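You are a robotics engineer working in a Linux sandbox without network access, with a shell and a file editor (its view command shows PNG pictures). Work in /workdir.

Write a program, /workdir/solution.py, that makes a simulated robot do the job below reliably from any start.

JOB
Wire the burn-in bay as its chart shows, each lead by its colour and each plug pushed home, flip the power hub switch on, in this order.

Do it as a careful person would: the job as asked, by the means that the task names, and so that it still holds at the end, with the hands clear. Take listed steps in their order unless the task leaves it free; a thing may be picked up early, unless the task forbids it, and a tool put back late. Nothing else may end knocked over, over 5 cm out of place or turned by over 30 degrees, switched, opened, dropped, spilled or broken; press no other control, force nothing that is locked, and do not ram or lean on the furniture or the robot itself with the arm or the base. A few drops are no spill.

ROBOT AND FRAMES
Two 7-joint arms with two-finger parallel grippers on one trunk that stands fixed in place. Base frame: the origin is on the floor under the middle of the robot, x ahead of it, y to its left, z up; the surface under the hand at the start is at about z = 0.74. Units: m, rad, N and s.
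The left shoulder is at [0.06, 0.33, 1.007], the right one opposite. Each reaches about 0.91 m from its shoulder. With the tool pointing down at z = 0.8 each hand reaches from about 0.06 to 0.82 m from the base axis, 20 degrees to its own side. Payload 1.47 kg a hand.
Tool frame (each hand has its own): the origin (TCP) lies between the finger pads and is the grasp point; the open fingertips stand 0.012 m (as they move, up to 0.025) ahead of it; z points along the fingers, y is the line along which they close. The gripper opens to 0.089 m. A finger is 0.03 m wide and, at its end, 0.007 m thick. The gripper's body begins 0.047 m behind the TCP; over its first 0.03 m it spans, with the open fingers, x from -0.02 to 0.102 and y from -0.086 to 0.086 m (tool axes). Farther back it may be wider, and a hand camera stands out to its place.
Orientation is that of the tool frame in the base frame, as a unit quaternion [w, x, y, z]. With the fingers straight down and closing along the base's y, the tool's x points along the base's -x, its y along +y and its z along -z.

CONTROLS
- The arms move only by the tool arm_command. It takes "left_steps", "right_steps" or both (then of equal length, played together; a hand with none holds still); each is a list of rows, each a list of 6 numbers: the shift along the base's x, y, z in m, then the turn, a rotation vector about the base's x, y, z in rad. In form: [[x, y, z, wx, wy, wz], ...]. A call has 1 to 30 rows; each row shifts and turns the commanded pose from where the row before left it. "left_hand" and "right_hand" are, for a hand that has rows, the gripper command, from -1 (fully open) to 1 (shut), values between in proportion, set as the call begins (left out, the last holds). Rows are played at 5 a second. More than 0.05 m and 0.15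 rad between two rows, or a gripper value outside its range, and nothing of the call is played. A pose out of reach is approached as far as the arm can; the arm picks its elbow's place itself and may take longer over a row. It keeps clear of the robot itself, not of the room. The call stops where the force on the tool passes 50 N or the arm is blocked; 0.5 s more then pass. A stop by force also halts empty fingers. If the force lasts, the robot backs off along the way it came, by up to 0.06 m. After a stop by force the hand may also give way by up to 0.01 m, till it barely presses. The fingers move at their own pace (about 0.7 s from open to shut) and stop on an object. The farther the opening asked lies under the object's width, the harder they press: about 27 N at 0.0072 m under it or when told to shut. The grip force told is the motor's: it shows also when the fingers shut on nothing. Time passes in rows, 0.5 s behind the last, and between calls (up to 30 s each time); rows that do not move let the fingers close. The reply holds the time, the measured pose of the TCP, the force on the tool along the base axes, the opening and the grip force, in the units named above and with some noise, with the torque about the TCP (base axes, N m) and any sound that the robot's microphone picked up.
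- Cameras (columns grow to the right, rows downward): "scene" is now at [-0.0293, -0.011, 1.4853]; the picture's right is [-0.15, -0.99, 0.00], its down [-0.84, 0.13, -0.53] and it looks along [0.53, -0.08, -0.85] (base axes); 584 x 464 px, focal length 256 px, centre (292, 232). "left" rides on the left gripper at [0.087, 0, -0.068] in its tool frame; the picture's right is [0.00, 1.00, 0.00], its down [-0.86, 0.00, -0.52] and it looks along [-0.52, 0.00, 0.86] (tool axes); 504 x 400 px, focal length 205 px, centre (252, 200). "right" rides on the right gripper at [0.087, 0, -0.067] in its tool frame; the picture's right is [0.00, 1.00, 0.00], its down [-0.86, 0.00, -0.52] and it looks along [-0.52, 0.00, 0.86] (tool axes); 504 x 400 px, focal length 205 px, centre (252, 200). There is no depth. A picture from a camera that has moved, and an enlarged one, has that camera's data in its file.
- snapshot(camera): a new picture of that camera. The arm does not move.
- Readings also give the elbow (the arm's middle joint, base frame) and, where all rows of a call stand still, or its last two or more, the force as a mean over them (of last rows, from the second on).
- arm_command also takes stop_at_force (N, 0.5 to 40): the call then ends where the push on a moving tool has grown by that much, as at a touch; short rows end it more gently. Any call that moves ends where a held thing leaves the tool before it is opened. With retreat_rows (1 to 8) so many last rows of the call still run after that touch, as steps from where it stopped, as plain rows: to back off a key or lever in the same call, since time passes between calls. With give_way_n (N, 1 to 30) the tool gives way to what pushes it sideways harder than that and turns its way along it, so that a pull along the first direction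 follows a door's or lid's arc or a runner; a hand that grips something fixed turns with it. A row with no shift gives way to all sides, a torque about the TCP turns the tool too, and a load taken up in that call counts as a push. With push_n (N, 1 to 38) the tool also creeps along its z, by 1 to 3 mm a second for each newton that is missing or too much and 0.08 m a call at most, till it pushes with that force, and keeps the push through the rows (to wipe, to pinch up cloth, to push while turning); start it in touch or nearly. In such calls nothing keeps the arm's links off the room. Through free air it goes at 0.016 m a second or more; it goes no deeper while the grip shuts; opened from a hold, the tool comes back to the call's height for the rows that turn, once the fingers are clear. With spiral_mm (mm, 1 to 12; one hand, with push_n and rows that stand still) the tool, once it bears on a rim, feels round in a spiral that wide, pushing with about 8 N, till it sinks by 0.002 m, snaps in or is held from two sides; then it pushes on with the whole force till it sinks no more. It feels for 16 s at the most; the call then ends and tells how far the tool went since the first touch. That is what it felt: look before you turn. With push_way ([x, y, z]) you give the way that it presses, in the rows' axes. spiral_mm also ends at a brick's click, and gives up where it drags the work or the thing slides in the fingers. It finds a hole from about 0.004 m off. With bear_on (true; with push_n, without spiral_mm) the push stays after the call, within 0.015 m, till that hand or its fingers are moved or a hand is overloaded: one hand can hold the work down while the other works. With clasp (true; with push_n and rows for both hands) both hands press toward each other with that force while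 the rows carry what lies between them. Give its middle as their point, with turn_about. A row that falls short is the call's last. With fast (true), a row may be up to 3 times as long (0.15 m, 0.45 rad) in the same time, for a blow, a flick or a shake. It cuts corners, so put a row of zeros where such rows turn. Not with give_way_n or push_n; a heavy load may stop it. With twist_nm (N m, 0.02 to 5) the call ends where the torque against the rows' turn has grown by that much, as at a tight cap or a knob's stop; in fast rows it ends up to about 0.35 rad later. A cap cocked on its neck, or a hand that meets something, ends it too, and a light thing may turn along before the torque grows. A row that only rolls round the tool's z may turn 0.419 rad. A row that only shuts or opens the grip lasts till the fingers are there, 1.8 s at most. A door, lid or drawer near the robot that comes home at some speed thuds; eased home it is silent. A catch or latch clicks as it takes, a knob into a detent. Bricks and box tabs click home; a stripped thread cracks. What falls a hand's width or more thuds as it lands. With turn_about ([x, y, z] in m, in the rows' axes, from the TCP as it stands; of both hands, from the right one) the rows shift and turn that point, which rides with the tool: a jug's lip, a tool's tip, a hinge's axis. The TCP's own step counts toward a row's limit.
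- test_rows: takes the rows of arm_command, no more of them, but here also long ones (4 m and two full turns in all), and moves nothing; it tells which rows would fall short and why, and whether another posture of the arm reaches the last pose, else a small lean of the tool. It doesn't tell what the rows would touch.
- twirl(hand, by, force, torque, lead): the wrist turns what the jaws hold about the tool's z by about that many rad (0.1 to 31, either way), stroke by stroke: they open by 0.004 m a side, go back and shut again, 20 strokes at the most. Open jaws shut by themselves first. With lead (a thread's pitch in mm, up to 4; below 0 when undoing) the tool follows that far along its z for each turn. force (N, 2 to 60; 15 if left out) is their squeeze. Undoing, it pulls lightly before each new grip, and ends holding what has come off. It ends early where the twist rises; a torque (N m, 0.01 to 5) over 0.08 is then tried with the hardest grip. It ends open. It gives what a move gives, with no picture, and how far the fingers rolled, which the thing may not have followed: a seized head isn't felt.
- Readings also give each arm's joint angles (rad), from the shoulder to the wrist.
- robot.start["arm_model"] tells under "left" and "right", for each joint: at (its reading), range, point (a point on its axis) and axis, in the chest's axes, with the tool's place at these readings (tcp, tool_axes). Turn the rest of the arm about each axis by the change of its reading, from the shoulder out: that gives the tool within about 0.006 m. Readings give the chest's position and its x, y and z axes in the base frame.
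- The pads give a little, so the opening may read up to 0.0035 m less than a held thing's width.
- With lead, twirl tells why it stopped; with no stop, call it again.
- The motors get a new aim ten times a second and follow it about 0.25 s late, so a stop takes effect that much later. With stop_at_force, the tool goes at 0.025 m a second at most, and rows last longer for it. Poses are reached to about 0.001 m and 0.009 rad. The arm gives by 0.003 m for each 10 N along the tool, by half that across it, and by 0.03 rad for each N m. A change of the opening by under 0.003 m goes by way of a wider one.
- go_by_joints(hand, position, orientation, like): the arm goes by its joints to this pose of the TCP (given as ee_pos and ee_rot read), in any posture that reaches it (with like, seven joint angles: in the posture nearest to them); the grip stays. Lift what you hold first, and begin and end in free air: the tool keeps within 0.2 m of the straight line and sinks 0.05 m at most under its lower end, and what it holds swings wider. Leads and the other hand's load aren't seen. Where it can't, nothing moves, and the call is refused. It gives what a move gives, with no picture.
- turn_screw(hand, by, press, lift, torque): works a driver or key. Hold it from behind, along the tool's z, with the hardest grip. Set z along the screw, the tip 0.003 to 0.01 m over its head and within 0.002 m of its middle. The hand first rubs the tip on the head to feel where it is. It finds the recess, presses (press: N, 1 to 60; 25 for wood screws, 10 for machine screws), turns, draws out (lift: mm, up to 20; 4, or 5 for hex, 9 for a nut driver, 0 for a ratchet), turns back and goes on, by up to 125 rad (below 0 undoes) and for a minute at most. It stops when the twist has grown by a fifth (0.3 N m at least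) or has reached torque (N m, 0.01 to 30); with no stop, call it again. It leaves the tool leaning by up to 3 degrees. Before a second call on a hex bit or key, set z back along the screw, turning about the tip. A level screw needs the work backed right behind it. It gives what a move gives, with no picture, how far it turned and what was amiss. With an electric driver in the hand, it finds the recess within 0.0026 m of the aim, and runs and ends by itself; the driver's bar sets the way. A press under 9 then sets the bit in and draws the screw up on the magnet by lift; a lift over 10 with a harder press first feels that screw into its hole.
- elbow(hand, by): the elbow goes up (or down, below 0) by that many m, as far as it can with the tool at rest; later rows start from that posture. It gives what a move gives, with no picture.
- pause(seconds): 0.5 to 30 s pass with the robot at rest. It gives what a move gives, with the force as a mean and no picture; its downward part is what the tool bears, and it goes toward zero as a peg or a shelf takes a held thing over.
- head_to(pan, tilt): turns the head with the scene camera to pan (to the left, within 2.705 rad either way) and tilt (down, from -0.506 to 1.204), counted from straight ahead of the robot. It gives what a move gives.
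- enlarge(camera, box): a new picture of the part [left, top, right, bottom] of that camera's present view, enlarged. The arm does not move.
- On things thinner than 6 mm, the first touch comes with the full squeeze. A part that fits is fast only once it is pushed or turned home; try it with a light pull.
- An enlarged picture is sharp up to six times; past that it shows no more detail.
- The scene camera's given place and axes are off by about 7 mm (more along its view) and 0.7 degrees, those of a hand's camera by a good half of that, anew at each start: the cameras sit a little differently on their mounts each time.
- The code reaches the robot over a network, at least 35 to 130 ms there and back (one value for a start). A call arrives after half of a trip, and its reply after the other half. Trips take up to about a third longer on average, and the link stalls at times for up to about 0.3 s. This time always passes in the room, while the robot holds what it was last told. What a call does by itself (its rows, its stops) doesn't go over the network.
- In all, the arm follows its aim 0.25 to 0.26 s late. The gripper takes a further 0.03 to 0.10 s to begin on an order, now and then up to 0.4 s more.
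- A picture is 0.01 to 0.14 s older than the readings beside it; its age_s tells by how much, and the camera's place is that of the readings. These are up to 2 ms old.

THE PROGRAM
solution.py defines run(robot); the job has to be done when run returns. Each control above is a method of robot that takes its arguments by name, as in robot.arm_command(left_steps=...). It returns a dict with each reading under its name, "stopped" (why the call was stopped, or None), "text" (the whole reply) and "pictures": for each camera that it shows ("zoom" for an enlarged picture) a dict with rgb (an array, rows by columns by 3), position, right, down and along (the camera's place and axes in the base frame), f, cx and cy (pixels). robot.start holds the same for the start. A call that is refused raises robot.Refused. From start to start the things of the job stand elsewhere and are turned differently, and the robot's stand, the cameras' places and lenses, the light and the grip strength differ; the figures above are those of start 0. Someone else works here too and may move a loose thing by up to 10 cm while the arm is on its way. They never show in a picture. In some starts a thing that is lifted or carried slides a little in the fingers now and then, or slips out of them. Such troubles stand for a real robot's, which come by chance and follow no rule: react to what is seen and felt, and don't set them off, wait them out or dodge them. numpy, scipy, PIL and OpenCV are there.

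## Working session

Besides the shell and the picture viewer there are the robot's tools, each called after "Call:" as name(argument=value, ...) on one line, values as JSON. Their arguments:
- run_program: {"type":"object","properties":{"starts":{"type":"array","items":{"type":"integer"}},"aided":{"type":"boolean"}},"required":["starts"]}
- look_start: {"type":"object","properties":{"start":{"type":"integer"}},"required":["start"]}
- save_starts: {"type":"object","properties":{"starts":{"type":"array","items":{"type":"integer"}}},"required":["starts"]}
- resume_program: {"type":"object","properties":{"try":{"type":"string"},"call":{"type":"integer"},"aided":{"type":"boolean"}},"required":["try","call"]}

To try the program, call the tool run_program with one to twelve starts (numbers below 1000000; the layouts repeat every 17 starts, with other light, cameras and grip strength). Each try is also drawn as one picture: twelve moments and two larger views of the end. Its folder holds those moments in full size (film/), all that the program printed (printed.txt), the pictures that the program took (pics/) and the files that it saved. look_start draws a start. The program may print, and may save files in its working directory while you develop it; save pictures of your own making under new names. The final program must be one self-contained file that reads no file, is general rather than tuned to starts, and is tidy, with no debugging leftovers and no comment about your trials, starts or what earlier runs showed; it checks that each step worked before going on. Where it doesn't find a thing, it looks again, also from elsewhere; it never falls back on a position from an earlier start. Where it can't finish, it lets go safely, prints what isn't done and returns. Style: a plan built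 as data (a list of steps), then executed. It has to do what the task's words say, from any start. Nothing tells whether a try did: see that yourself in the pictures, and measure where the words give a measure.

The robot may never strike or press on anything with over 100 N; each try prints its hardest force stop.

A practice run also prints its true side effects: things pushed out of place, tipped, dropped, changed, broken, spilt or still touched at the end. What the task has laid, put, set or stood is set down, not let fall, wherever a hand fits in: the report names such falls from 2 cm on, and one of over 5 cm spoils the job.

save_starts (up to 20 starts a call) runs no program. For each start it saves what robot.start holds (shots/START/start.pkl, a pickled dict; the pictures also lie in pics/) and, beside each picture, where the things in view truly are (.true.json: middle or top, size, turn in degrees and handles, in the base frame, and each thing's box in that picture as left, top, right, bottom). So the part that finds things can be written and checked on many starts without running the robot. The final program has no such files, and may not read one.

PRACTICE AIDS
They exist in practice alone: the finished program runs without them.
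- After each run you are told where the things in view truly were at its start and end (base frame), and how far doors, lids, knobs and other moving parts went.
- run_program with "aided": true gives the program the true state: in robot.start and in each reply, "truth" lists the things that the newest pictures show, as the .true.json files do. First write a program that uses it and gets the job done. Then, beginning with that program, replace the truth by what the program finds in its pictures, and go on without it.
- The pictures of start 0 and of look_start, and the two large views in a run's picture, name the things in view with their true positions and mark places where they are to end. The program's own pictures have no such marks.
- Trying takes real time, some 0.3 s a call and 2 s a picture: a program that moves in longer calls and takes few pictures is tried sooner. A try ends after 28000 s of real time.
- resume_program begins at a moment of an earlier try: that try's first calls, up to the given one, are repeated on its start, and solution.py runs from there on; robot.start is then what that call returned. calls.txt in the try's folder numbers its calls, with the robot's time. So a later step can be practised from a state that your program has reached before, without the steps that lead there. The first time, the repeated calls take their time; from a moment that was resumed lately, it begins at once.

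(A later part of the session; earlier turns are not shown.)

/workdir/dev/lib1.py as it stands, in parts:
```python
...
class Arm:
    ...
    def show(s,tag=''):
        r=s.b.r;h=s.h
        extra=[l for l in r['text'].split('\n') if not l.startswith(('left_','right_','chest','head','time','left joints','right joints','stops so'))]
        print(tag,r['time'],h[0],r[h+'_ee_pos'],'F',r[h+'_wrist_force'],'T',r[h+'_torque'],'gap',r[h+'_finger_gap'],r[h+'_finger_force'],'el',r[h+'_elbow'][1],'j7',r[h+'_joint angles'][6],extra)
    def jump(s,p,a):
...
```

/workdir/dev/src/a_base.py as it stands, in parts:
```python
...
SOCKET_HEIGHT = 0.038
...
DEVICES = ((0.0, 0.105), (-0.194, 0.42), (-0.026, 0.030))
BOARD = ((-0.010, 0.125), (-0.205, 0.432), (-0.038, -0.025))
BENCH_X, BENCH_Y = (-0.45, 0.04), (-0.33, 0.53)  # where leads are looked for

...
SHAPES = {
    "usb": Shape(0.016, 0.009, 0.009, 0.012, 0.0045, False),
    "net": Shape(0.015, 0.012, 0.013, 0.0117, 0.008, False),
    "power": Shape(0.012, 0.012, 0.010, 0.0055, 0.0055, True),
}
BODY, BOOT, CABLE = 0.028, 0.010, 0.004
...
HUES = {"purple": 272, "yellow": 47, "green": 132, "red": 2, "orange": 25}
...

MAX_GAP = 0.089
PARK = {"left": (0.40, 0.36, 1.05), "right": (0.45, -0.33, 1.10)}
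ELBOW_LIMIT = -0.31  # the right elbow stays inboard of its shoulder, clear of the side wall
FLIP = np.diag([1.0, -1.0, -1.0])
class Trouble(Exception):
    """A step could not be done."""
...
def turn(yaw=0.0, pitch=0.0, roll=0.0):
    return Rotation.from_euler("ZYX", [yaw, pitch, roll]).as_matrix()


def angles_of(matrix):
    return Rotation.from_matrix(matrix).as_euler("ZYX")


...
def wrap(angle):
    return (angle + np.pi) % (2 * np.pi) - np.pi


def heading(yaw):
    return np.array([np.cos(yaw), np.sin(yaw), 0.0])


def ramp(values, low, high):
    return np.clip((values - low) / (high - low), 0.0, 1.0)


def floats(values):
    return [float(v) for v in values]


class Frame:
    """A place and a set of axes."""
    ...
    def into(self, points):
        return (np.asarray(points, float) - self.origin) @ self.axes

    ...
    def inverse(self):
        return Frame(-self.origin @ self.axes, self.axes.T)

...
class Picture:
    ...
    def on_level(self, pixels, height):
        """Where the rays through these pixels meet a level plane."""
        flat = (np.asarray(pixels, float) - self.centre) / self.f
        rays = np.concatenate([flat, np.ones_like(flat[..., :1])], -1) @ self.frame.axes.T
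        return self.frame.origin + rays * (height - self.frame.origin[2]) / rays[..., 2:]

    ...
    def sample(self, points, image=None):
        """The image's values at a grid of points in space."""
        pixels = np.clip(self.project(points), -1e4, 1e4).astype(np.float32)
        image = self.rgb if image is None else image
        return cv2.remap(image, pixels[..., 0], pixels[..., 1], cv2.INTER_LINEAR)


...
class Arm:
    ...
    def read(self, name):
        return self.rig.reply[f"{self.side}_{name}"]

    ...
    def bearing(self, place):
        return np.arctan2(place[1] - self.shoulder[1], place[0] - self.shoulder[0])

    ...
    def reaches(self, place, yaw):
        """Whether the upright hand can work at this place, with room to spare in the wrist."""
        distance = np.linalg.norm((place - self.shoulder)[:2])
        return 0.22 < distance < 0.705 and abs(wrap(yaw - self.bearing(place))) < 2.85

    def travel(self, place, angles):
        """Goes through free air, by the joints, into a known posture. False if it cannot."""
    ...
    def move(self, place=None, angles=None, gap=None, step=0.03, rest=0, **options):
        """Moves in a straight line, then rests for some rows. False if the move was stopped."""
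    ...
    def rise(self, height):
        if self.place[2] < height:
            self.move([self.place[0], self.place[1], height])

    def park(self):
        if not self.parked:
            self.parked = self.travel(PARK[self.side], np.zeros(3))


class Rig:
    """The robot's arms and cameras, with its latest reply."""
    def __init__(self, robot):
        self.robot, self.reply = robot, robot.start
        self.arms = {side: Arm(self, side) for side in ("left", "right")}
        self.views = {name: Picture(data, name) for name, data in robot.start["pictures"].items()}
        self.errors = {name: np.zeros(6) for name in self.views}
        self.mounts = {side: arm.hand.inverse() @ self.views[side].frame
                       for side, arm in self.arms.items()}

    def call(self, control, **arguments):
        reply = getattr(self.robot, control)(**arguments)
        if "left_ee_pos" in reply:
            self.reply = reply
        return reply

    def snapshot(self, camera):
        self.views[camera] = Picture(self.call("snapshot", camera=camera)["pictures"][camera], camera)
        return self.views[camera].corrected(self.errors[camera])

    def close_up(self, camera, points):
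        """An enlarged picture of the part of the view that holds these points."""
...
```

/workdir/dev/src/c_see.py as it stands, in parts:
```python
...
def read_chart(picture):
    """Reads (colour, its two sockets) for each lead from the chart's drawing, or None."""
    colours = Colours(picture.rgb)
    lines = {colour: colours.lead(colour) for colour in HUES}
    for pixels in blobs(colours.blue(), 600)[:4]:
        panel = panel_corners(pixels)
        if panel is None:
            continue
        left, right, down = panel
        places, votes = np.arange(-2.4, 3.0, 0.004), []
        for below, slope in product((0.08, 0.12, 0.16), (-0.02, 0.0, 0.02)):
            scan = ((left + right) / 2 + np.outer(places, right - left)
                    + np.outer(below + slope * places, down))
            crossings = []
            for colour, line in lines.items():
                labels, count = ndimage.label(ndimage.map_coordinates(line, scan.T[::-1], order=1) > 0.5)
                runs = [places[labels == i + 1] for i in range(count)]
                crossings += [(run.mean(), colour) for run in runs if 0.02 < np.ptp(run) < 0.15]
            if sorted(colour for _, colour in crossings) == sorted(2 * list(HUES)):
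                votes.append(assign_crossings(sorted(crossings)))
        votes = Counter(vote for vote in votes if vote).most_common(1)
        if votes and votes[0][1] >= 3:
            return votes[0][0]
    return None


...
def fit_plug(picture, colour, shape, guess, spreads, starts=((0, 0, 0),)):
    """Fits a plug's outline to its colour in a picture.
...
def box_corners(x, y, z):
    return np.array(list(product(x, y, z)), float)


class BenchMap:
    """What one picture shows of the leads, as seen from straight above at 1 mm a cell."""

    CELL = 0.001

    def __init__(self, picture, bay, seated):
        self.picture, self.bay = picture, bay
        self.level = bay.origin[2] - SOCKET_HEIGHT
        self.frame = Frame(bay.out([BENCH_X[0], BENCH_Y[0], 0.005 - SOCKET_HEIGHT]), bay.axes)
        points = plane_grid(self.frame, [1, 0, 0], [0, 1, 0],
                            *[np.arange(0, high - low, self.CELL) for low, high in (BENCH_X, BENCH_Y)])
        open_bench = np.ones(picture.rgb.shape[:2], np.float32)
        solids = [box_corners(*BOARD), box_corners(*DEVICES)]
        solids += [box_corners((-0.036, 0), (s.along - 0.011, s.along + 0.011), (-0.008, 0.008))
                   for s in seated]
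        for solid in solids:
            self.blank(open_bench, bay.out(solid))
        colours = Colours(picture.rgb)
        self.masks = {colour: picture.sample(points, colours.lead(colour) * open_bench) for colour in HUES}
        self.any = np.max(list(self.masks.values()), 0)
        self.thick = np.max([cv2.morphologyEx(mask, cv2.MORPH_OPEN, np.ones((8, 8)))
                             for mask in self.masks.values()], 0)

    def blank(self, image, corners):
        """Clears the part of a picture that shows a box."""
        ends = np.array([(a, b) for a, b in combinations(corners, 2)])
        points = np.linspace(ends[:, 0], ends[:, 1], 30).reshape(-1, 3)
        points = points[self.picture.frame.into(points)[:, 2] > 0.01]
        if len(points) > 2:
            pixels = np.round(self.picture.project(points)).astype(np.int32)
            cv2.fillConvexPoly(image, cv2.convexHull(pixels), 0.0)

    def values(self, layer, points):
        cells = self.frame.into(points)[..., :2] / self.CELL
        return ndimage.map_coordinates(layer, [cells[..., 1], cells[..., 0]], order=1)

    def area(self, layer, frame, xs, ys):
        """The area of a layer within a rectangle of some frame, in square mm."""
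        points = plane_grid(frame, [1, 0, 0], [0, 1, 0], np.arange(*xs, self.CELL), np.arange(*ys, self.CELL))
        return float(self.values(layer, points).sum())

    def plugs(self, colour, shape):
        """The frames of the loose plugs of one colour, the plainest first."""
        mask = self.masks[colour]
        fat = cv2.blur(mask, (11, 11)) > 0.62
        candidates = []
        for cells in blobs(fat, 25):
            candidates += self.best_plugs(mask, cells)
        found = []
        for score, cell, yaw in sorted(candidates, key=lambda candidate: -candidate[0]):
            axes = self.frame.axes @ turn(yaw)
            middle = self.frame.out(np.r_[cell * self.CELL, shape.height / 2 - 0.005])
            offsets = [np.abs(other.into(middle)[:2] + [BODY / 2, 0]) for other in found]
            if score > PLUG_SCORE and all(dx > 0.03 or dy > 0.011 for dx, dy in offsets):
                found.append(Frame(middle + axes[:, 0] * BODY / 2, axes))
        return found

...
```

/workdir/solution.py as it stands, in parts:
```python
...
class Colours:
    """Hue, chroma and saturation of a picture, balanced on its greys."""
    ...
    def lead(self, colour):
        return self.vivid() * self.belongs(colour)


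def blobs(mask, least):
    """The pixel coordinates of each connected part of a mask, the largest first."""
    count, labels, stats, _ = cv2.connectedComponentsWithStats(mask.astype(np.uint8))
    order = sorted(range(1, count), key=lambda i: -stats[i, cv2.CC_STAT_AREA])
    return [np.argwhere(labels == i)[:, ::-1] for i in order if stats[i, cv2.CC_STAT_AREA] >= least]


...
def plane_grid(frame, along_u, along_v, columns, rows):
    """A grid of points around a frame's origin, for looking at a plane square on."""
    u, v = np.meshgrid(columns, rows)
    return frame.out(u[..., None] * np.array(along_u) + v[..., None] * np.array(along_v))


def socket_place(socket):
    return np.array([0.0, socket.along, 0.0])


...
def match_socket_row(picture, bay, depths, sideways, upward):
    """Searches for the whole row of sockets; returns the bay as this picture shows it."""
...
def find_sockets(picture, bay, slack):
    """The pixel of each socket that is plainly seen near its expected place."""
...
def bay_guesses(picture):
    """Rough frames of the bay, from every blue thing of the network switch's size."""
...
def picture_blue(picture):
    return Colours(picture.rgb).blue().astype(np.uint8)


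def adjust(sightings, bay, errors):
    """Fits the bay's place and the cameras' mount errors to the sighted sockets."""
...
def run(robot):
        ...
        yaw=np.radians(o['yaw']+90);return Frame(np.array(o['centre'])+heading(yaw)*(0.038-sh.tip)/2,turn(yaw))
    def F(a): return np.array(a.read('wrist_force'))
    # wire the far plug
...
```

View /workdir/dev/g.png

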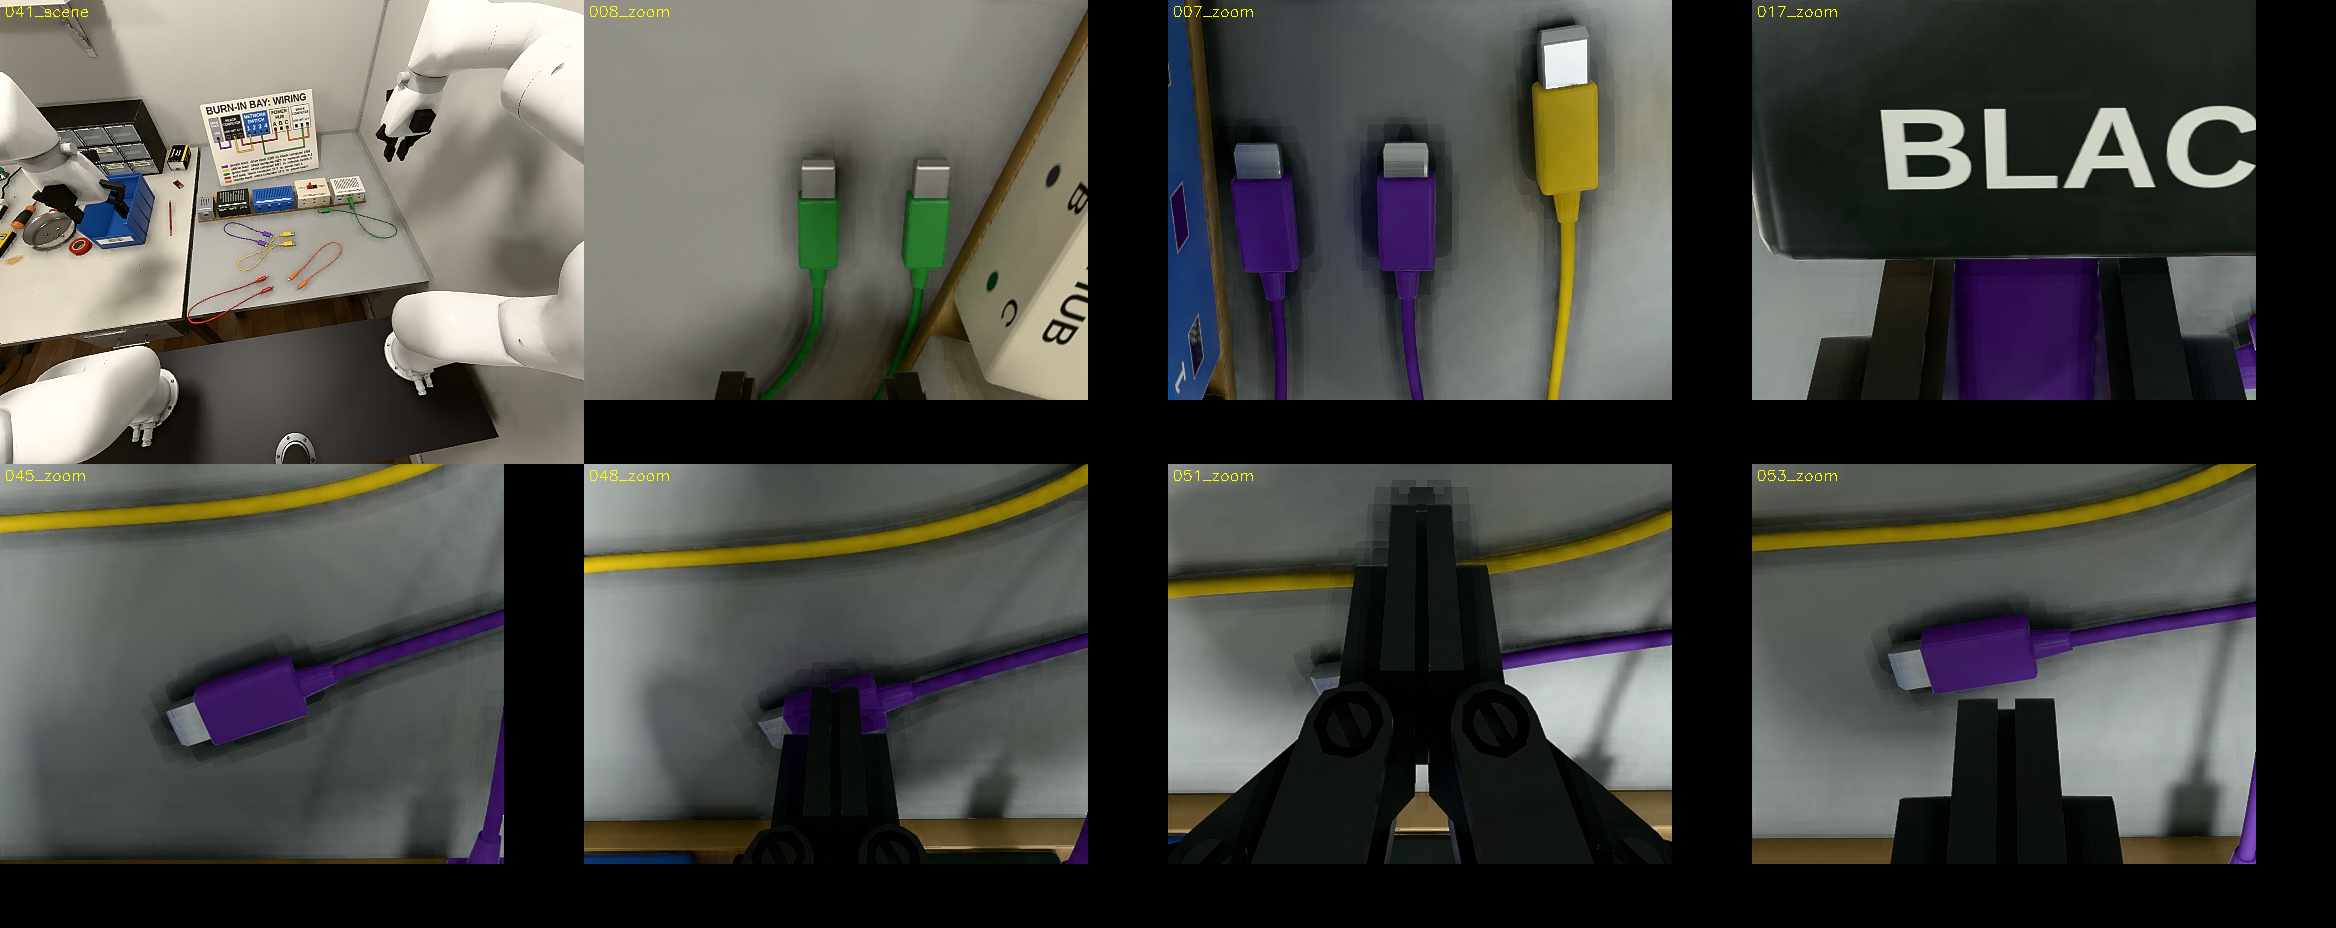

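```bash
cd /workdir
python - <<'E'
import re
p='dev/src/c_see.py';s=open(p).read()
old=s[s.index("        open_bench = np.ones"):s.index("    def blank(self")]
new='''        colours = Colours(picture.rgb)
        open_bench = np.ones(picture.rgb.shape[:2], np.float32)
        for solid in [DEVICES] + [seated_solid(socket) for socket in seated]:
            self.blank(open_bench, bay.out(box_corners(*solid)))
        bench_value = np.median(colours.value[(colours.saturation < 0.25) & (colours.value > 40)])
        not_wood = open_bench * ramp(cv2.dilate(colours.value, np.ones((3, 3))) / bench_value, 0.5, 0.62)
        self.blank(not_wood, bay.out(box_corners(*BOARD)))
        self.masks = {colour: picture.sample(points, colours.lead(colour) * (not_wood if hue < 60 else open_bench))
                      for colour, hue in HUES.items()}
        self.any = np.max(list(self.masks.values()), 0)

'''
s=s.replace(old,new)
s=s.replace('''class BenchMap:''','''def seated_solid(socket):
    return (-BODY - BOOT, 0.0), (socket.along - 0.011, socket.along + 0.011), (-0.008, 0.008)


class BenchMap:''')
s=s.replace('''    def plugs(self, colour, shape):''','''    def under_fingers(self, grip, width, opening):
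        """The area of leads on which the fingers would land when taking a thing this wide."""
        inner, outer = width / 2 + 0.0025, opening / 2 + FINGER_THICKNESS + 0.001
        return sum(self.area(self.any, grip, (-FINGER_WIDTH / 2, FINGER_WIDTH / 2), ys)
                   for ys in ((inner, outer), (-outer, -inner)))

    def plugs(self, colour, shape):''')
open(p,'w').write(s)
p='dev/src/a_base.py';s=open(p).read()
s=s.replace('''BENCH_X, BENCH_Y =''','''KNOB = ((0.042, 0.062), (-0.016, 0.016), (0.030, 0.046))
SIDE_WALL = ((-1.0, 1.0), (-1.0, -0.315), (-1.0, 1.0))
KNOB_OFF, KNOB_TRAVEL, KNOB_THICKNESS = np.array([0.052, 0.008, 0.039]), 0.016, 0.007
BENCH_X, BENCH_Y =''')
s=s.replace('''MAX_GAP = 0.089
''','''MAX_GAP = 0.089
FINGER_WIDTH, FINGER_THICKNESS, FINGER_REACH = 0.030, 0.007, 0.025
''')
s=s.replace('''        if "left_ee_pos" in reply:
            self.reply = reply
''','''        if "left_ee_pos" in reply:
            self.reply = reply
            self.sounds += [line for line in reply["text"].splitlines() if line.startswith("heard")]
''').replace('''        self.robot, self.reply = robot, robot.start
''','''        self.robot, self.reply, self.sounds = robot, robot.start, []
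''')
open(p,'w').write(s)
E
cat > dev/src/d_job.py <<'E'


# --------------------------------------------------------------------------------- the job

HEAD_POSES = ((-0.15, 0.95), (0.25, 0.9), (-0.5, 0.9), (0.0, 0.65), (0.7, 0.8), (-0.9, 0.8))
# Views of the sockets for a hand camera: the hand's yaw and forward tilt, the view's heading.
CALIBRATION_VIEWS = ((2.5, 0.2, -0.45), (1.2, 0.45, -0.2), (-1.2, 0.45, 0.2), (-2.5, 0.2, 0.45))
CALIBRATION_SPOT = {"left": 0.25, "right": 0.03}

# Heights of the TCP over the bench.
TRAVEL_HEIGHT, LOOK_HEIGHT, CARRY_HEIGHT, TOW_HEIGHT = 0.19, 0.12, 0.070, 0.045
GRIP_HEIGHT = FINGER_REACH + 0.0018
GRIP_BACK = 0.0185  # from a plug's shoulder to the middle of the fingers
STAND_OFF = 0.11  # a carried plug is turned and lined up this far from the sockets
SNAG_FORCE = 5.0  # less than it takes to pull a seated plug out
CLUTTER = 25  # square mm of lead that the fingers may land on
TRIES = 12


def gripper_points(opening):
    """Points on the outside of the fingers and under the gripper's body, in the hand's frame."""
    profile = ((-FINGER_REACH, FINGER_THICKNESS), (-0.010, 0.013), (0.012, 0.021), (0.030, 0.032))
    fingers = [(x, side * (opening / 2 + share * outward), z) for z, outward in profile
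               for x in np.linspace(-1, 1, 5) * FINGER_WIDTH / 2 for side in (-1, 1) for share in (0, 0.5, 1)]
    return np.r_[fingers, box_corners(np.linspace(-0.02, 0.102, 11), np.linspace(-0.08, 0.08, 11), [0.047])]


class Job:
    """What is known of the bay, and the steps that wire it."""

    def __init__(self, robot):
        self.rig = Rig(robot)
        self.arms = list(self.rig.arms.values())
        self.bay, self.sightings, self.wiring = None, [], {}
        self.seated, self.setbacks = {}, []

    @property
    def level(self):
        return self.bay.origin[2] - SOCKET_HEIGHT

    def over(self, place, height):
        return np.array([place[0], place[1], self.level + height])

    def clear_hands(self):
        for arm in self.arms:
            if self.bay:
                arm.rise(self.level + TRAVEL_HEIGHT)
            arm.park()

    def aim_head(self, pose):
        self.rig.call("head_to", pan=pose[0], tilt=pose[1])
        return self.rig.snapshot("scene")

    def hover(self, arm, place, yaw, opening):
        """Brings the upright hand to rest over a place."""
        for other in self.arms:
            if other is not arm:
                other.park()
        arm.rise(self.level + TRAVEL_HEIGHT)
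        if not (arm.travel(self.over(place, TRAVEL_HEIGHT), [yaw, 0, 0])
                and arm.move(self.over(place, LOOK_HEIGHT), gap=opening, rest=3)):
            raise Trouble("the hand did not get there")

    # ------------------------------------------------------------------ finding one's way

    def sight(self, picture, bay, depth_range):
        """Adds the sockets that a picture shows to the calibration. False if too few fit."""
        depths = np.arange(-depth_range, depth_range + 0.001, 0.006)
        found = find_sockets(picture, match_socket_row(picture, bay, depths, 0.03, 0.04)[1], 0.003)
        if len(found) < (9 if picture.camera == "scene" else 4):
            return False
        bay, errors, misses = adjust(self.sightings + [(picture, found)], bay, self.rig.errors)
        if max(misses) > 0.0012:
            return False
        self.sightings.append((picture, found))
        self.bay, self.rig.errors = bay, errors
        return True

    def find_bay(self):
        self.clear_hands()
        for pose in HEAD_POSES:
            for guess in bay_guesses(self.aim_head(pose)):
                row = self.rig.close_up("scene", guess.out([[0, 0.44, 0], [0, -0.22, 0]]))
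                if self.sight(row, guess, 0.0):
                    self.head_pose = pose
                    return
        raise Trouble("no row of sockets is in sight")

    def read_wiring(self):
        poses = [self.head_pose] + list(HEAD_POSES)
        for pose in poses:
            view = self.aim_head(pose)
            for pixels in blobs(picture_blue(view), 60):
                middle = view.on_level(pixels.mean(0), self.level + 0.18)
                if self.bay.into(middle)[0] > 0.05:
                    around = middle + self.bay.axes[:, 1] * [[0.25], [-0.27]]
                    self.wiring = dict(read_chart(self.rig.close_up("scene", around)) or ())
                    if self.wiring:
                        self.aim_head(self.head_pose)
                        return
        raise Trouble("the chart cannot be read")

    def calibrate(self, side):
        """Finds how a hand's camera sits, from views of the sockets with the hand turned."""
        arm, good = self.rig.arms[side], 0
        arm.move(gap=0.0)
        for along, distance in ((0.0, 0.23), (0.05, 0.26), (-0.05, 0.21)):
            for yaw, tilt, look in CALIBRATION_VIEWS:
                target = self.bay.out([0, CALIBRATION_SPOT[side] + along, 0])
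                ahead = (self.bay.yaw + arm.bearing(target)) / 2
                axes = turn(ahead, -tilt) @ turn(yaw)
                place = target - turn(ahead + look, 0.85)[:, 0] * distance - axes @ self.rig.mounts[side].origin
                place[2] = max(place[2], self.level + 0.15)
                if arm.travel(place, angles_of(axes)) and arm.move(rest=3):
                    picture = self.rig.close_up(side, target + self.bay.axes[:, 1] * [[0.15], [-0.15]])
                    good += self.sight(picture, self.bay, 0.012 if good else 0.036)
            if good >= 4:
                self.clear_hands()
                return
        raise Trouble(f"the {side} camera does not see the sockets")

    # ---------------------------------------------------------------------- choosing a plug

    def fits(self, grip, opening):
        """Whether the hand can come down on this frame without touching anything fixed."""
        hand = Frame(self.over(grip.origin, GRIP_HEIGHT), turn(grip.yaw))
        x, y, z = self.bay.into(hand.out(gripper_points(opening))).T
        solids = [BOARD, DEVICES, KNOB, SIDE_WALL] + [seated_solid(socket) for socket in self.seated]
        return not any(np.any((x > xs[0] - 0.003) & (x < xs[1] + 0.003) & (y > ys[0] - 0.003)
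                              & (y < ys[1] + 0.003) & (z < zs[1] + 0.003)) for xs, ys, zs in solids)

    def can_fetch(self, arm, plug, socket, opening):
        grip = plug @ Frame([-GRIP_BACK, 0, 0], np.eye(3))
        return (arm.reaches(grip.origin, grip.yaw) and self.fits(grip, opening)
                and arm.reaches(self.bay.out([-GRIP_BACK, socket.along, 0]), self.bay.yaw))

    def setbacks_at(self, place):
        return sum(np.linalg.norm((place - other)[:2]) < 0.02 for other in self.setbacks)

    def find_plugs(self, colour, shape):
        """Surveys the bench with the head camera, else with a hand camera from several places."""
        self.clear_hands()
        corners = self.bay.out(box_corners((0.0, -0.38), (0.47, -0.32), [-SOCKET_HEIGHT]))
        bench = BenchMap(self.rig.close_up("scene", corners), self.bay, self.seated)
        posts = [(arm, self.bay.out([x, y, 0])) for x in (-0.16, -0.3)
                 for arm, ys in zip(self.arms, ((0.36, 0.18), (0.0, -0.16))) for y in ys]
        while True:
            plugs = [plug for plug in bench.plugs(colour, shape) if self.setbacks_at(plug.origin) < 5]
            if plugs:
                return bench, plugs
            if not posts:
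                raise Trouble(f"no loose {colour} plug is in sight")
            arm, place = posts.pop(0)
            self.clear_hands()
            if arm.travel(self.over(place, TRAVEL_HEIGHT), [arm.bearing(place) + 2.6 * arm.sign, 0, 0]):
                arm.move(gap=MAX_GAP, rest=3)
                bench = BenchMap(self.rig.snapshot(arm.side), self.bay, self.seated)

    def choose(self, bench, plugs, sockets, shape):
        """The handiest plug, the socket for it and the arm."""
        def cost(choice):
            rank, socket, arm = choice
            plug, opening = plugs[rank], shape.width + 0.008
            grip = plug @ Frame([-GRIP_BACK, 0, 0], np.eye(3))
            on_left = sum(plug.into(other.origin)[1] for other in plugs[:2]) < 0
            crossed = on_left != (socket.along == max(s.along for s in sockets))
            return (3.0 * (not self.can_fetch(arm, plug, socket, opening)) + 4.5 * (rank >= len(sockets))
                    + 1.6 * self.setbacks_at(plug.origin) + 0.4 * crossed
                    + bench.under_fingers(grip, shape.width + 0.008, opening + 0.004) / 100
                    + np.linalg.norm(self.bay.out(socket_place(socket)) - arm.shoulder))

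        rank, socket, arm = min(product(range(len(plugs)), sockets, self.arms), key=cost)
        return plugs[rank], socket, arm

    def look_closely(self, arm, colour, shape, plug):
        """Measures a plug from over it, following it if it has been moved."""
        for _ in range(3):
            grip = plug.out([-GRIP_BACK, 0, 0])
            self.hover(arm, grip, plug.yaw, shape.width + 0.012)
            picture = self.rig.close_up(arm.side, plug.out(box_corners((-0.065, 0.035), (-0.06, 0.06), [0])))
            bench = BenchMap(picture, self.bay, self.seated)
            offsets = [(np.linalg.norm(p.out([-BODY / 2, 0, 0]) - plug.out([-BODY / 2, 0, 0])), p)
                       for p in bench.plugs(colour, shape)]
            if not offsets:
                raise Trouble("the plug is not where it was")
            seen = min(offsets, key=lambda offset: offset[0])[1]
            seen, filled = fit_plug(picture, colour, shape, seen, (0.004, 0.004, 0.0005, 0.15, 0.01))
            if filled < 0.7:
                raise Trouble("what lies there is not plainly a plug")
            settled = np.linalg.norm(seen.origin - plug.origin) < 0.02 and abs(wrap(seen.yaw - plug.yaw)) < 0.5
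            plug = seen
            if settled or not arm.reaches(plug.origin, plug.yaw):
                break
        return bench, plug

    # ---------------------------------------------------------------------- handling a plug

    def take(self, arm, grip, opening, height):
        """Comes down on a frame and shuts the fingers."""
        yaw = arm.angles[0] + wrap(grip.yaw - arm.angles[0])
        arm.move(self.over(grip.origin, LOOK_HEIGHT - 0.02), [yaw, 0, 0], gap=opening, rest=1)
        arm.move(self.over(grip.origin, height + 0.008), step=0.006, stop_at_force=8)
        arm.move(self.over(grip.origin, height), step=0.002, stop_at_force=5)
        if arm.hand.origin[2] > self.level + height + 0.004:
            raise Trouble("the fingers came down on something")
        arm.move(gap=0.0, rest=4)

    def put_down(self, arm):
        """Lowers whatever the fingers hold onto the bench and lets go of it."""
        if arm.gap > 0.002 and arm.read("finger_force") > 8:
            if arm.place[2] > self.level + GRIP_HEIGHT + 0.003:
                arm.move(self.over(arm.place, GRIP_HEIGHT), step=0.004, stop_at_force=4)
            arm.move(gap=arm.gap + 0.008, rest=3)
        arm.rise(self.level + LOOK_HEIGHT)

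    def carry(self, arm, socket, height):
        """Takes the held plug low over the bench to a place in front of its socket."""
        out = self.bay.into(self.over(arm.place, CARRY_HEIGHT))
        out[0] = min(out[0], -STAND_OFF)
        route = [(self.over(arm.place, CARRY_HEIGHT), arm.angles), (self.bay.out(out), arm.angles),
                 (self.bay.out([-STAND_OFF, socket.along, height]), [self.bay.yaw, 0, 0])]
        for place, angles in route:
            if not arm.move(place, angles, step=0.01, stop_at_force=SNAG_FORCE):
                raise Trouble("the plug was held back or lost on the way")

    def check_hold(self, arm, colour, shape, held):
        """Measures how the plug lies in the fingers now; it must not have slid far."""
        arm.move(rest=2)
        guess = arm.hand @ held
        picture = self.rig.close_up(arm.side, guess.out(box_corners((-0.04, 0.02), (-0.02, 0.02), [0])))
        seen, filled = fit_plug(picture, colour, shape, guess, (0.002, 0.001, 0.002, 0.02, 0.04))
        change = guess.inverse() @ seen
        trace("hold", change.origin * 1000, np.degrees(angles_of(change.axes)), filled)
        if filled < 0.7 or np.linalg.norm(change.origin) > 0.006 or abs(angles_of(change.axes)[1]) > 0.25:
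            raise Trouble("the plug has slid in the fingers")
        return arm.hand.inverse() @ seen

    def push_home(self, arm, shape, held, socket):
        """Feels the held plug into its socket and pushes until it snaps in."""
        way, angles = self.bay.axes[:, 0], [self.bay.yaw, 0, 0]
        home = self.bay.out([shape.tip, socket.along, 0]) - self.bay.axes @ held.out([shape.tip, 0, 0])
        for spiral in (4, 7):
            if not arm.move(home - way * (shape.tip + 0.005), angles, step=0.01, rest=1, stop_at_force=10):
                break
            heard = len(self.rig.sounds)
            arm.move(home + way * 0.003, step=0.002, stop_at_force=6)
            trace("touch", (arm.hand.origin - home) * 1000)
            arm.move(rest=4, push_n=18, push_way=floats(way), spiral_mm=spiral)
            trace("pushed", (arm.hand.origin - home) * 1000, self.rig.sounds[heard:], self.rig.reply["stopped"])
            if any("snap" in sound for sound in self.rig.sounds[heard:]):
                return
            arm.shift(-way * (shape.tip + 0.005), step=0.003)
        arm.move(home - way * (STAND_OFF - GRIP_BACK), angles)
        raise Trouble("the plug did not snap in")

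    def release(self, arm, shape):
        arm.move(gap=shape.width + 0.009, rest=3)
        arm.move(self.over(arm.place, LOOK_HEIGHT), [self.bay.yaw, 0, 0], step=0.015)

    def fetch(self, arm, colour, shape, plug, socket, opening):
        """Picks a plug up and seats it."""
        self.take(arm, plug @ Frame([-GRIP_BACK, 0, 0], np.eye(3)), opening, GRIP_HEIGHT)
        if abs(arm.gap - shape.width) > 0.0017:
            raise Trouble(f"the fingers closed to {arm.gap * 1000:.1f} mm")
        held = Frame(arm.hand.into(plug.origin) * [1, 0, 1], np.eye(3))
        self.carry(arm, socket, -held.origin[2])
        self.push_home(arm, shape, self.check_hold(arm, colour, shape, held), socket)
        self.seated[socket] = colour
        self.release(arm, shape)

    # -------------------------------------------------------------- freeing a plug by its cable

    def pinches(self, bench, colour, plug):
        """Places to pinch a plug's cable, best first: (cable length to the plug, frame, arm)."""
        points, found = bench.trace(colour, plug), []
        for index in range(4, min(len(points) - 3, 70)):
            way = points[index - 3] - points[index + 3]
            grip = Frame(points[index], turn(np.arctan2(way[1], way[0])))
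            length = 0.004 * index + BOOT + BODY / 2
            doubt = (bench.under_fingers(grip, 0.009, 0.018) / 100 + length + 0.3 * self.setbacks_at(grip.origin)
                     + 1 - bench.values(bench.masks[colour], points[index - 3:index + 4]).mean())
            for arm, flip in product(self.arms, (0, np.pi)):
                hand = grip @ Frame(np.zeros(3), turn(flip))
                if arm.reaches(hand.origin, hand.yaw) and self.fits(hand, 0.02):
                    found.append((doubt + 0.02 * abs(wrap(hand.yaw - arm.bearing(hand.origin)))
                                  + 0.2 * np.linalg.norm(hand.origin - arm.shoulder), length, hand, flip, arm))
        return [pinch[1:] for pinch in sorted(found, key=lambda pinch: pinch[0])]

    def tow_goal(self, bench, colour, shape, plug, socket, length, arm):
        """Where to pull a pinched cable so that its plug trails to a place where it can be taken."""
        middle, goals = plug.out([-BODY / 2, 0, 0]), []
        others = np.max([mask for name, mask in bench.masks.items() if name != colour], 0)
        for yaw, pull in product(self.bay.yaw + np.linspace(-2.4, 2.4, 25), (0.04, 0.06, 0.09, 0.13, 0.18)):
            goal = middle - heading(yaw) * (length + pull)
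            trailed = Frame(middle - heading(yaw) * (pull - BODY / 2), turn(yaw))
            x, y, _ = self.bay.into(goal)
            if not (-0.33 < x < -0.08 and -0.21 < y < 0.46 and arm.reaches(goal, arm.bearing(goal))):
                continue
            handy = any(self.can_fetch(other, trailed, socket, 0.05) for other in self.arms)
            goals.append((2.0 * (not handy) + bench.area(others, trailed, (-0.05, 0.015), (-0.03, 0.03)) / 400
                          + pull + np.linalg.norm(goal - self.bay.out(socket_place(socket))), goal, yaw))
        return min(goals, key=lambda goal: goal[0])[1:] if goals else None

    def tow(self, bench, colour, shape, plug, socket):
        """Drags a plug that cannot be taken where it lies into the open, by its cable."""
        for length, grip, flip, arm in self.pinches(bench, colour, plug)[:60]:
            goal = self.tow_goal(bench, colour, shape, plug, socket, length, arm)
            if goal:
                break
        else:
            raise Trouble("the cable offers no hold")
        self.setbacks.append(grip.origin)
        self.hover(arm, grip.origin, grip.yaw, 0.018)
        picture = self.rig.close_up(arm.side, grip.out(box_corners((-0.04, 0.04), (-0.05, 0.05), [0])))
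        close, offsets = BenchMap(picture, self.bay, self.seated), np.arange(-0.012, 0.0121, 0.0005)
        areas = np.array([close.area(close.masks[colour], grip, (-0.008, 0.008), (y - 0.003, y + 0.003))
                          for y in offsets]) - 500 * np.abs(offsets)
        trace("tow", length, grip.origin, grip.yaw, arm.side, goal, areas.max(), offsets[np.argmax(areas)])
        if areas.max() < 25:
            raise Trouble("the cable is not where it was")
        self.take(arm, grip @ Frame([0, offsets[np.argmax(areas)], 0], np.eye(3)), 0.016, FINGER_REACH + 0.0004)
        trace("pinch", arm.gap, arm.hand.origin)
        if arm.gap < 0.0008:
            raise Trouble("the fingers missed the cable")
        place, yaw = goal
        yaw = arm.angles[0] + wrap(yaw + flip - arm.angles[0])
        yaw = arm.bearing(place) + np.clip(yaw - arm.bearing(place), -2.7, 2.7)
        arm.move(self.over(arm.place, TOW_HEIGHT), step=0.01, stop_at_force=SNAG_FORCE)
        arm.move(self.over(place, TOW_HEIGHT), [yaw, 0, 0], step=0.01, stop_at_force=SNAG_FORCE)
        trace("towed", arm.gap, self.rig.reply["stopped"])

    # ------------------------------------------------------------------------ wiring a lead

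    def plug_in(self, colour, sockets):
        """Seats one more plug of a lead, or else makes one easier to get at."""
        shape = SHAPES[sockets[0].kind]
        bench, plugs = self.find_plugs(colour, shape)
        plug, socket, arm = self.choose(bench, plugs, sockets, shape)
        setbacks = self.setbacks_at(plug.origin)
        self.setbacks.append(plug.origin)
        trace(colour, len(plugs), plug.origin, np.degrees(plug.yaw), socket.name, arm.side, setbacks)
        if setbacks != 2 and self.can_fetch(arm, plug, socket, shape.width):
            close, seen = self.look_closely(arm, colour, shape, plug)
            grip = seen @ Frame([-GRIP_BACK, 0, 0], np.eye(3))
            trace("seen", seen.origin, np.degrees(seen.yaw))
            for opening in (shape.width + 0.012, shape.width + 0.006):
                clutter = close.under_fingers(grip, shape.width, opening)
                trace("clutter", clutter, self.can_fetch(arm, seen, socket, opening))
                if self.can_fetch(arm, seen, socket, opening) and (clutter < CLUTTER or setbacks % 2):
                    return self.fetch(arm, colour, shape, seen, socket, opening)
        return self.tow(bench, colour, shape, plug, socket)

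    def wire(self, colour):
        self.setbacks = []
        for _ in range(TRIES):
            empty = [socket for socket in self.wiring[colour] if socket not in self.seated]
            if not empty:
                return
            try:
                self.plug_in(colour, empty)
            except Trouble as trouble:
                print(f"{colour} lead: {trouble}")
            for arm in self.arms:
                self.put_down(arm)

    def stick_out(self, socket):
        """How far a plug is short of home in a socket; None if it is not in it."""
        home = self.bay @ Frame(socket_place(socket), np.eye(3))
        picture = self.rig.close_up("scene", home.out(box_corners((-0.05, 0.01), (-0.03, 0.03), [0])))
        seen, filled = fit_plug(picture, self.seated[socket], SHAPES[socket.kind], home,
                                (0.004, 0.001, 0.0003, 0.03, 0.03), starts=((0, 0, 0), (-0.006, 0, 0)))
        trace("check", socket.name, home.into(seen.origin) * 1000, filled)
        return -home.into(seen.origin)[0] if filled > 0.6 else None

    def check_wiring(self):
        for _ in range(3):
            self.clear_hands()
            for socket in list(self.seated):
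                if self.stick_out(socket) is None:
                    del self.seated[socket]
            open_leads = [colour for colour, ends in self.wiring.items() if set(ends) - set(self.seated)]
            if not open_leads:
                return
            for colour in open_leads:
                self.wire(colour)
        raise Trouble(f"not wired: {', '.join(open_leads)}")

    # --------------------------------------------------------------------------- the switch

    def knob_shift(self):
        """How far the red knob stands from OFF toward ON."""
        knob = Frame(self.bay.out(KNOB_OFF), self.bay.axes)
        picture = self.rig.close_up("scene", knob.out(box_corners((-0.03, 0.03), (-0.05, 0.04), [0])))
        ys = np.arange(-0.035, 0.02, 0.0005)
        red = picture.sample(plane_grid(knob, [0, 1, 0], [1, 0, 0], ys, np.arange(-0.015, 0.015, 0.0005)),
                             Colours(picture.rgb).lead("red")).sum(0)
        trace("knob", red.sum(), -red @ ys / red.sum())
        if red.sum() < 200:
            raise Trouble("the knob is not in sight")
        return -red @ ys / red.sum()

    def switch_on(self):
        arm, shift = self.rig.arms["right"], self.knob_shift()
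        for force in (8, 15, 25):
            beside = KNOB_OFF + [0, (KNOB_THICKNESS + FINGER_WIDTH) / 2, FINGER_REACH - 0.004]
            start = self.bay.out(beside + [0, 0.008 - shift, 0])
            self.hover(arm, start, self.bay.yaw - np.pi / 2, 0.0)
            if arm.move(start, step=0.004, stop_at_force=5):
                arm.move(self.bay.out(beside - [0, KNOB_TRAVEL + 0.003, 0]), step=0.002, stop_at_force=force)
                trace("switch", self.bay.into(arm.hand.origin) - beside, self.rig.sounds[-2:], arm.read("wrist_force"))
                arm.shift(self.bay.axes[:, 1] * 0.005)
            self.clear_hands()
            shift = self.knob_shift()
            if shift > KNOB_TRAVEL - 0.003:
                return
        raise Trouble("the knob does not go to ON")


Step = namedtuple("Step", "name action arguments")
PLAN = [
    Step("find the bay", Job.find_bay, ()),
    Step("read the chart", Job.read_wiring, ()),
    *[Step(f"calibrate the {side} camera", Job.calibrate, (side,)) for side in ("right", "left")],
    *[Step(f"wire the {colour} lead", Job.wire, (colour,)) for colour in HUES],
    Step("check that every plug is home", Job.check_wiring, ()),
    Step("switch the power hub on", Job.switch_on, ()),
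]


def run(robot):
    job = Job(robot)
    for index, step in enumerate(PLAN):
        try:
            step.action(job, *step.arguments)
        except Trouble as trouble:
            print(f"Stopped: {trouble}. Not done: {'; '.join(s.name for s in PLAN[index:])}.")
            break
    else:
        print("The bay is wired and the power hub is on.")
    job.clear_hands()
E
cat > dev/debug.py <<'E'


import time as _time
np.set_printoptions(precision=3, suppress=True, linewidth=200)
_T0=_time.time();_N=[0,0.0]
def trace(*a):
    print(f"[{_N[0]} {_time.time()-_T0:.0f}s]",*[round(float(x),4) if isinstance(x,(float,np.floating)) else x for x in a])
_call=Rig.call
def _c(self,control,**k):
    r=_call(self,control,**k);_N[0]+=1
    if r.get('stopped') and 'stop_at_force' not in k: trace('STOPPED',control,r['stopped'])
    elif r.get('stopped') and k['stop_at_force'] not in (6,): trace('stop',k['stop_at_force'],r['stopped'][:90])
    for l in r.get('text','').splitlines():
        if ('heard' in l and 'snap' not in l) or 'leant' in l or 'short' in l: trace('TEXT',l[:200])
    if 'truth' in r and control in('enlarge',) and k['camera']!='scene':
        a=self.arms[k['camera']]
        for o in r['truth']:
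            if o['name'].endswith('plug') and np.linalg.norm((np.array(o['centre'])-a.hand.origin)[:2])<0.02:
                tip={'p':.009,'y':.013,'g':.013}.get(o['name'][0],.01);y=np.radians(o['yaw']+90)
                sh=np.array(o['centre'])+heading(y)*(0.038-tip)/2
                trace('  true',o['name'],sh,round(np.degrees(wrap(y))),o['tilt'],'in hand',a.hand.into(sh)*1000)
    return r
Rig.call=_c
_sight=Job.sight
def _s(self,picture,bay,d):
    ok=_sight(self,picture,bay,d)
    trace('sight',picture.camera,ok,len(self.sightings[-1][1]) if ok else '',self.bay and self.bay.origin*1000,self.rig.errors[picture.camera]*1000);return ok
Job.sight=_s
E
cat > dev/build.sh <<'E'
cd /workdir && cat dev/src/*.py dev/debug.py > solution.py && python -m py_compile solution.py
E
sh dev/build.sh; python dev/t_see.py 2>&1 | cut -c1-260 | sed -n 4,16p
```

```text
purple [(array([0.522, 0.051]), 155), (array([0.557, 0.032]), 155)] 0.68
yellow [(array([ 0.547, -0.052]), 170), (array([ 0.586, -0.054]), 170), (array([0.541, 0.005]), -125), (array([ 0.586, -0.017]), -130)] 0.8
green [(array([ 0.573, -0.171]), 20), (array([ 0.61 , -0.154]), 20)] 0.528
red [(array([ 0.346, -0.02 ]), -180), (array([ 0.386, -0.022]), -180)] 0.488
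orange [(array([ 0.36 , -0.123]), 20), (array([ 0.398, -0.11 ]), 20), (array([ 0.46, -0.28]), -180)] 0.40800000000000003
4.2528510093688965
purple [(array([0.529, 0.034]), -150), (array([0.565, 0.051]), -150)] 0.332
yellow [(array([ 0.557, -0.043]), 160), (array([ 0.596, -0.062]), 165), (array([0.547, 0.005]), -75), (array([ 0.567, -0.008]), 0), (array([ 0.603, -0.029]), 0)] 0.8
green [(array([ 0.531, -0.144]), -20), (array([ 0.569, -0.157]), -20)] 0.528
red [(array([0.37 , 0.051]), -155), (array([0.334, 0.034]), -155), (array([0.288, 0.252]), 45), (array([0.244, 0.229]), 5), (array([0.251, 0.186]), -170), (array([0.261, 0.253]), -45), (array([0.289, 0.131]), 20)] 0.484
orange [(array([ 0.342, -0.052]), -15), (array([ 0.38 , -0.062]), -15), (array([ 0.291, -0.224]), -180), (array([ 0.294, -0.176]), -5), (array([ 0.33, -0.24]), 140)] 0.41200000000000003
4.441887617111206
green [-2.228  -0.1619 -2.215 ] [ 0.2417  2.0767 -0.    ] 0.99 0.6
```

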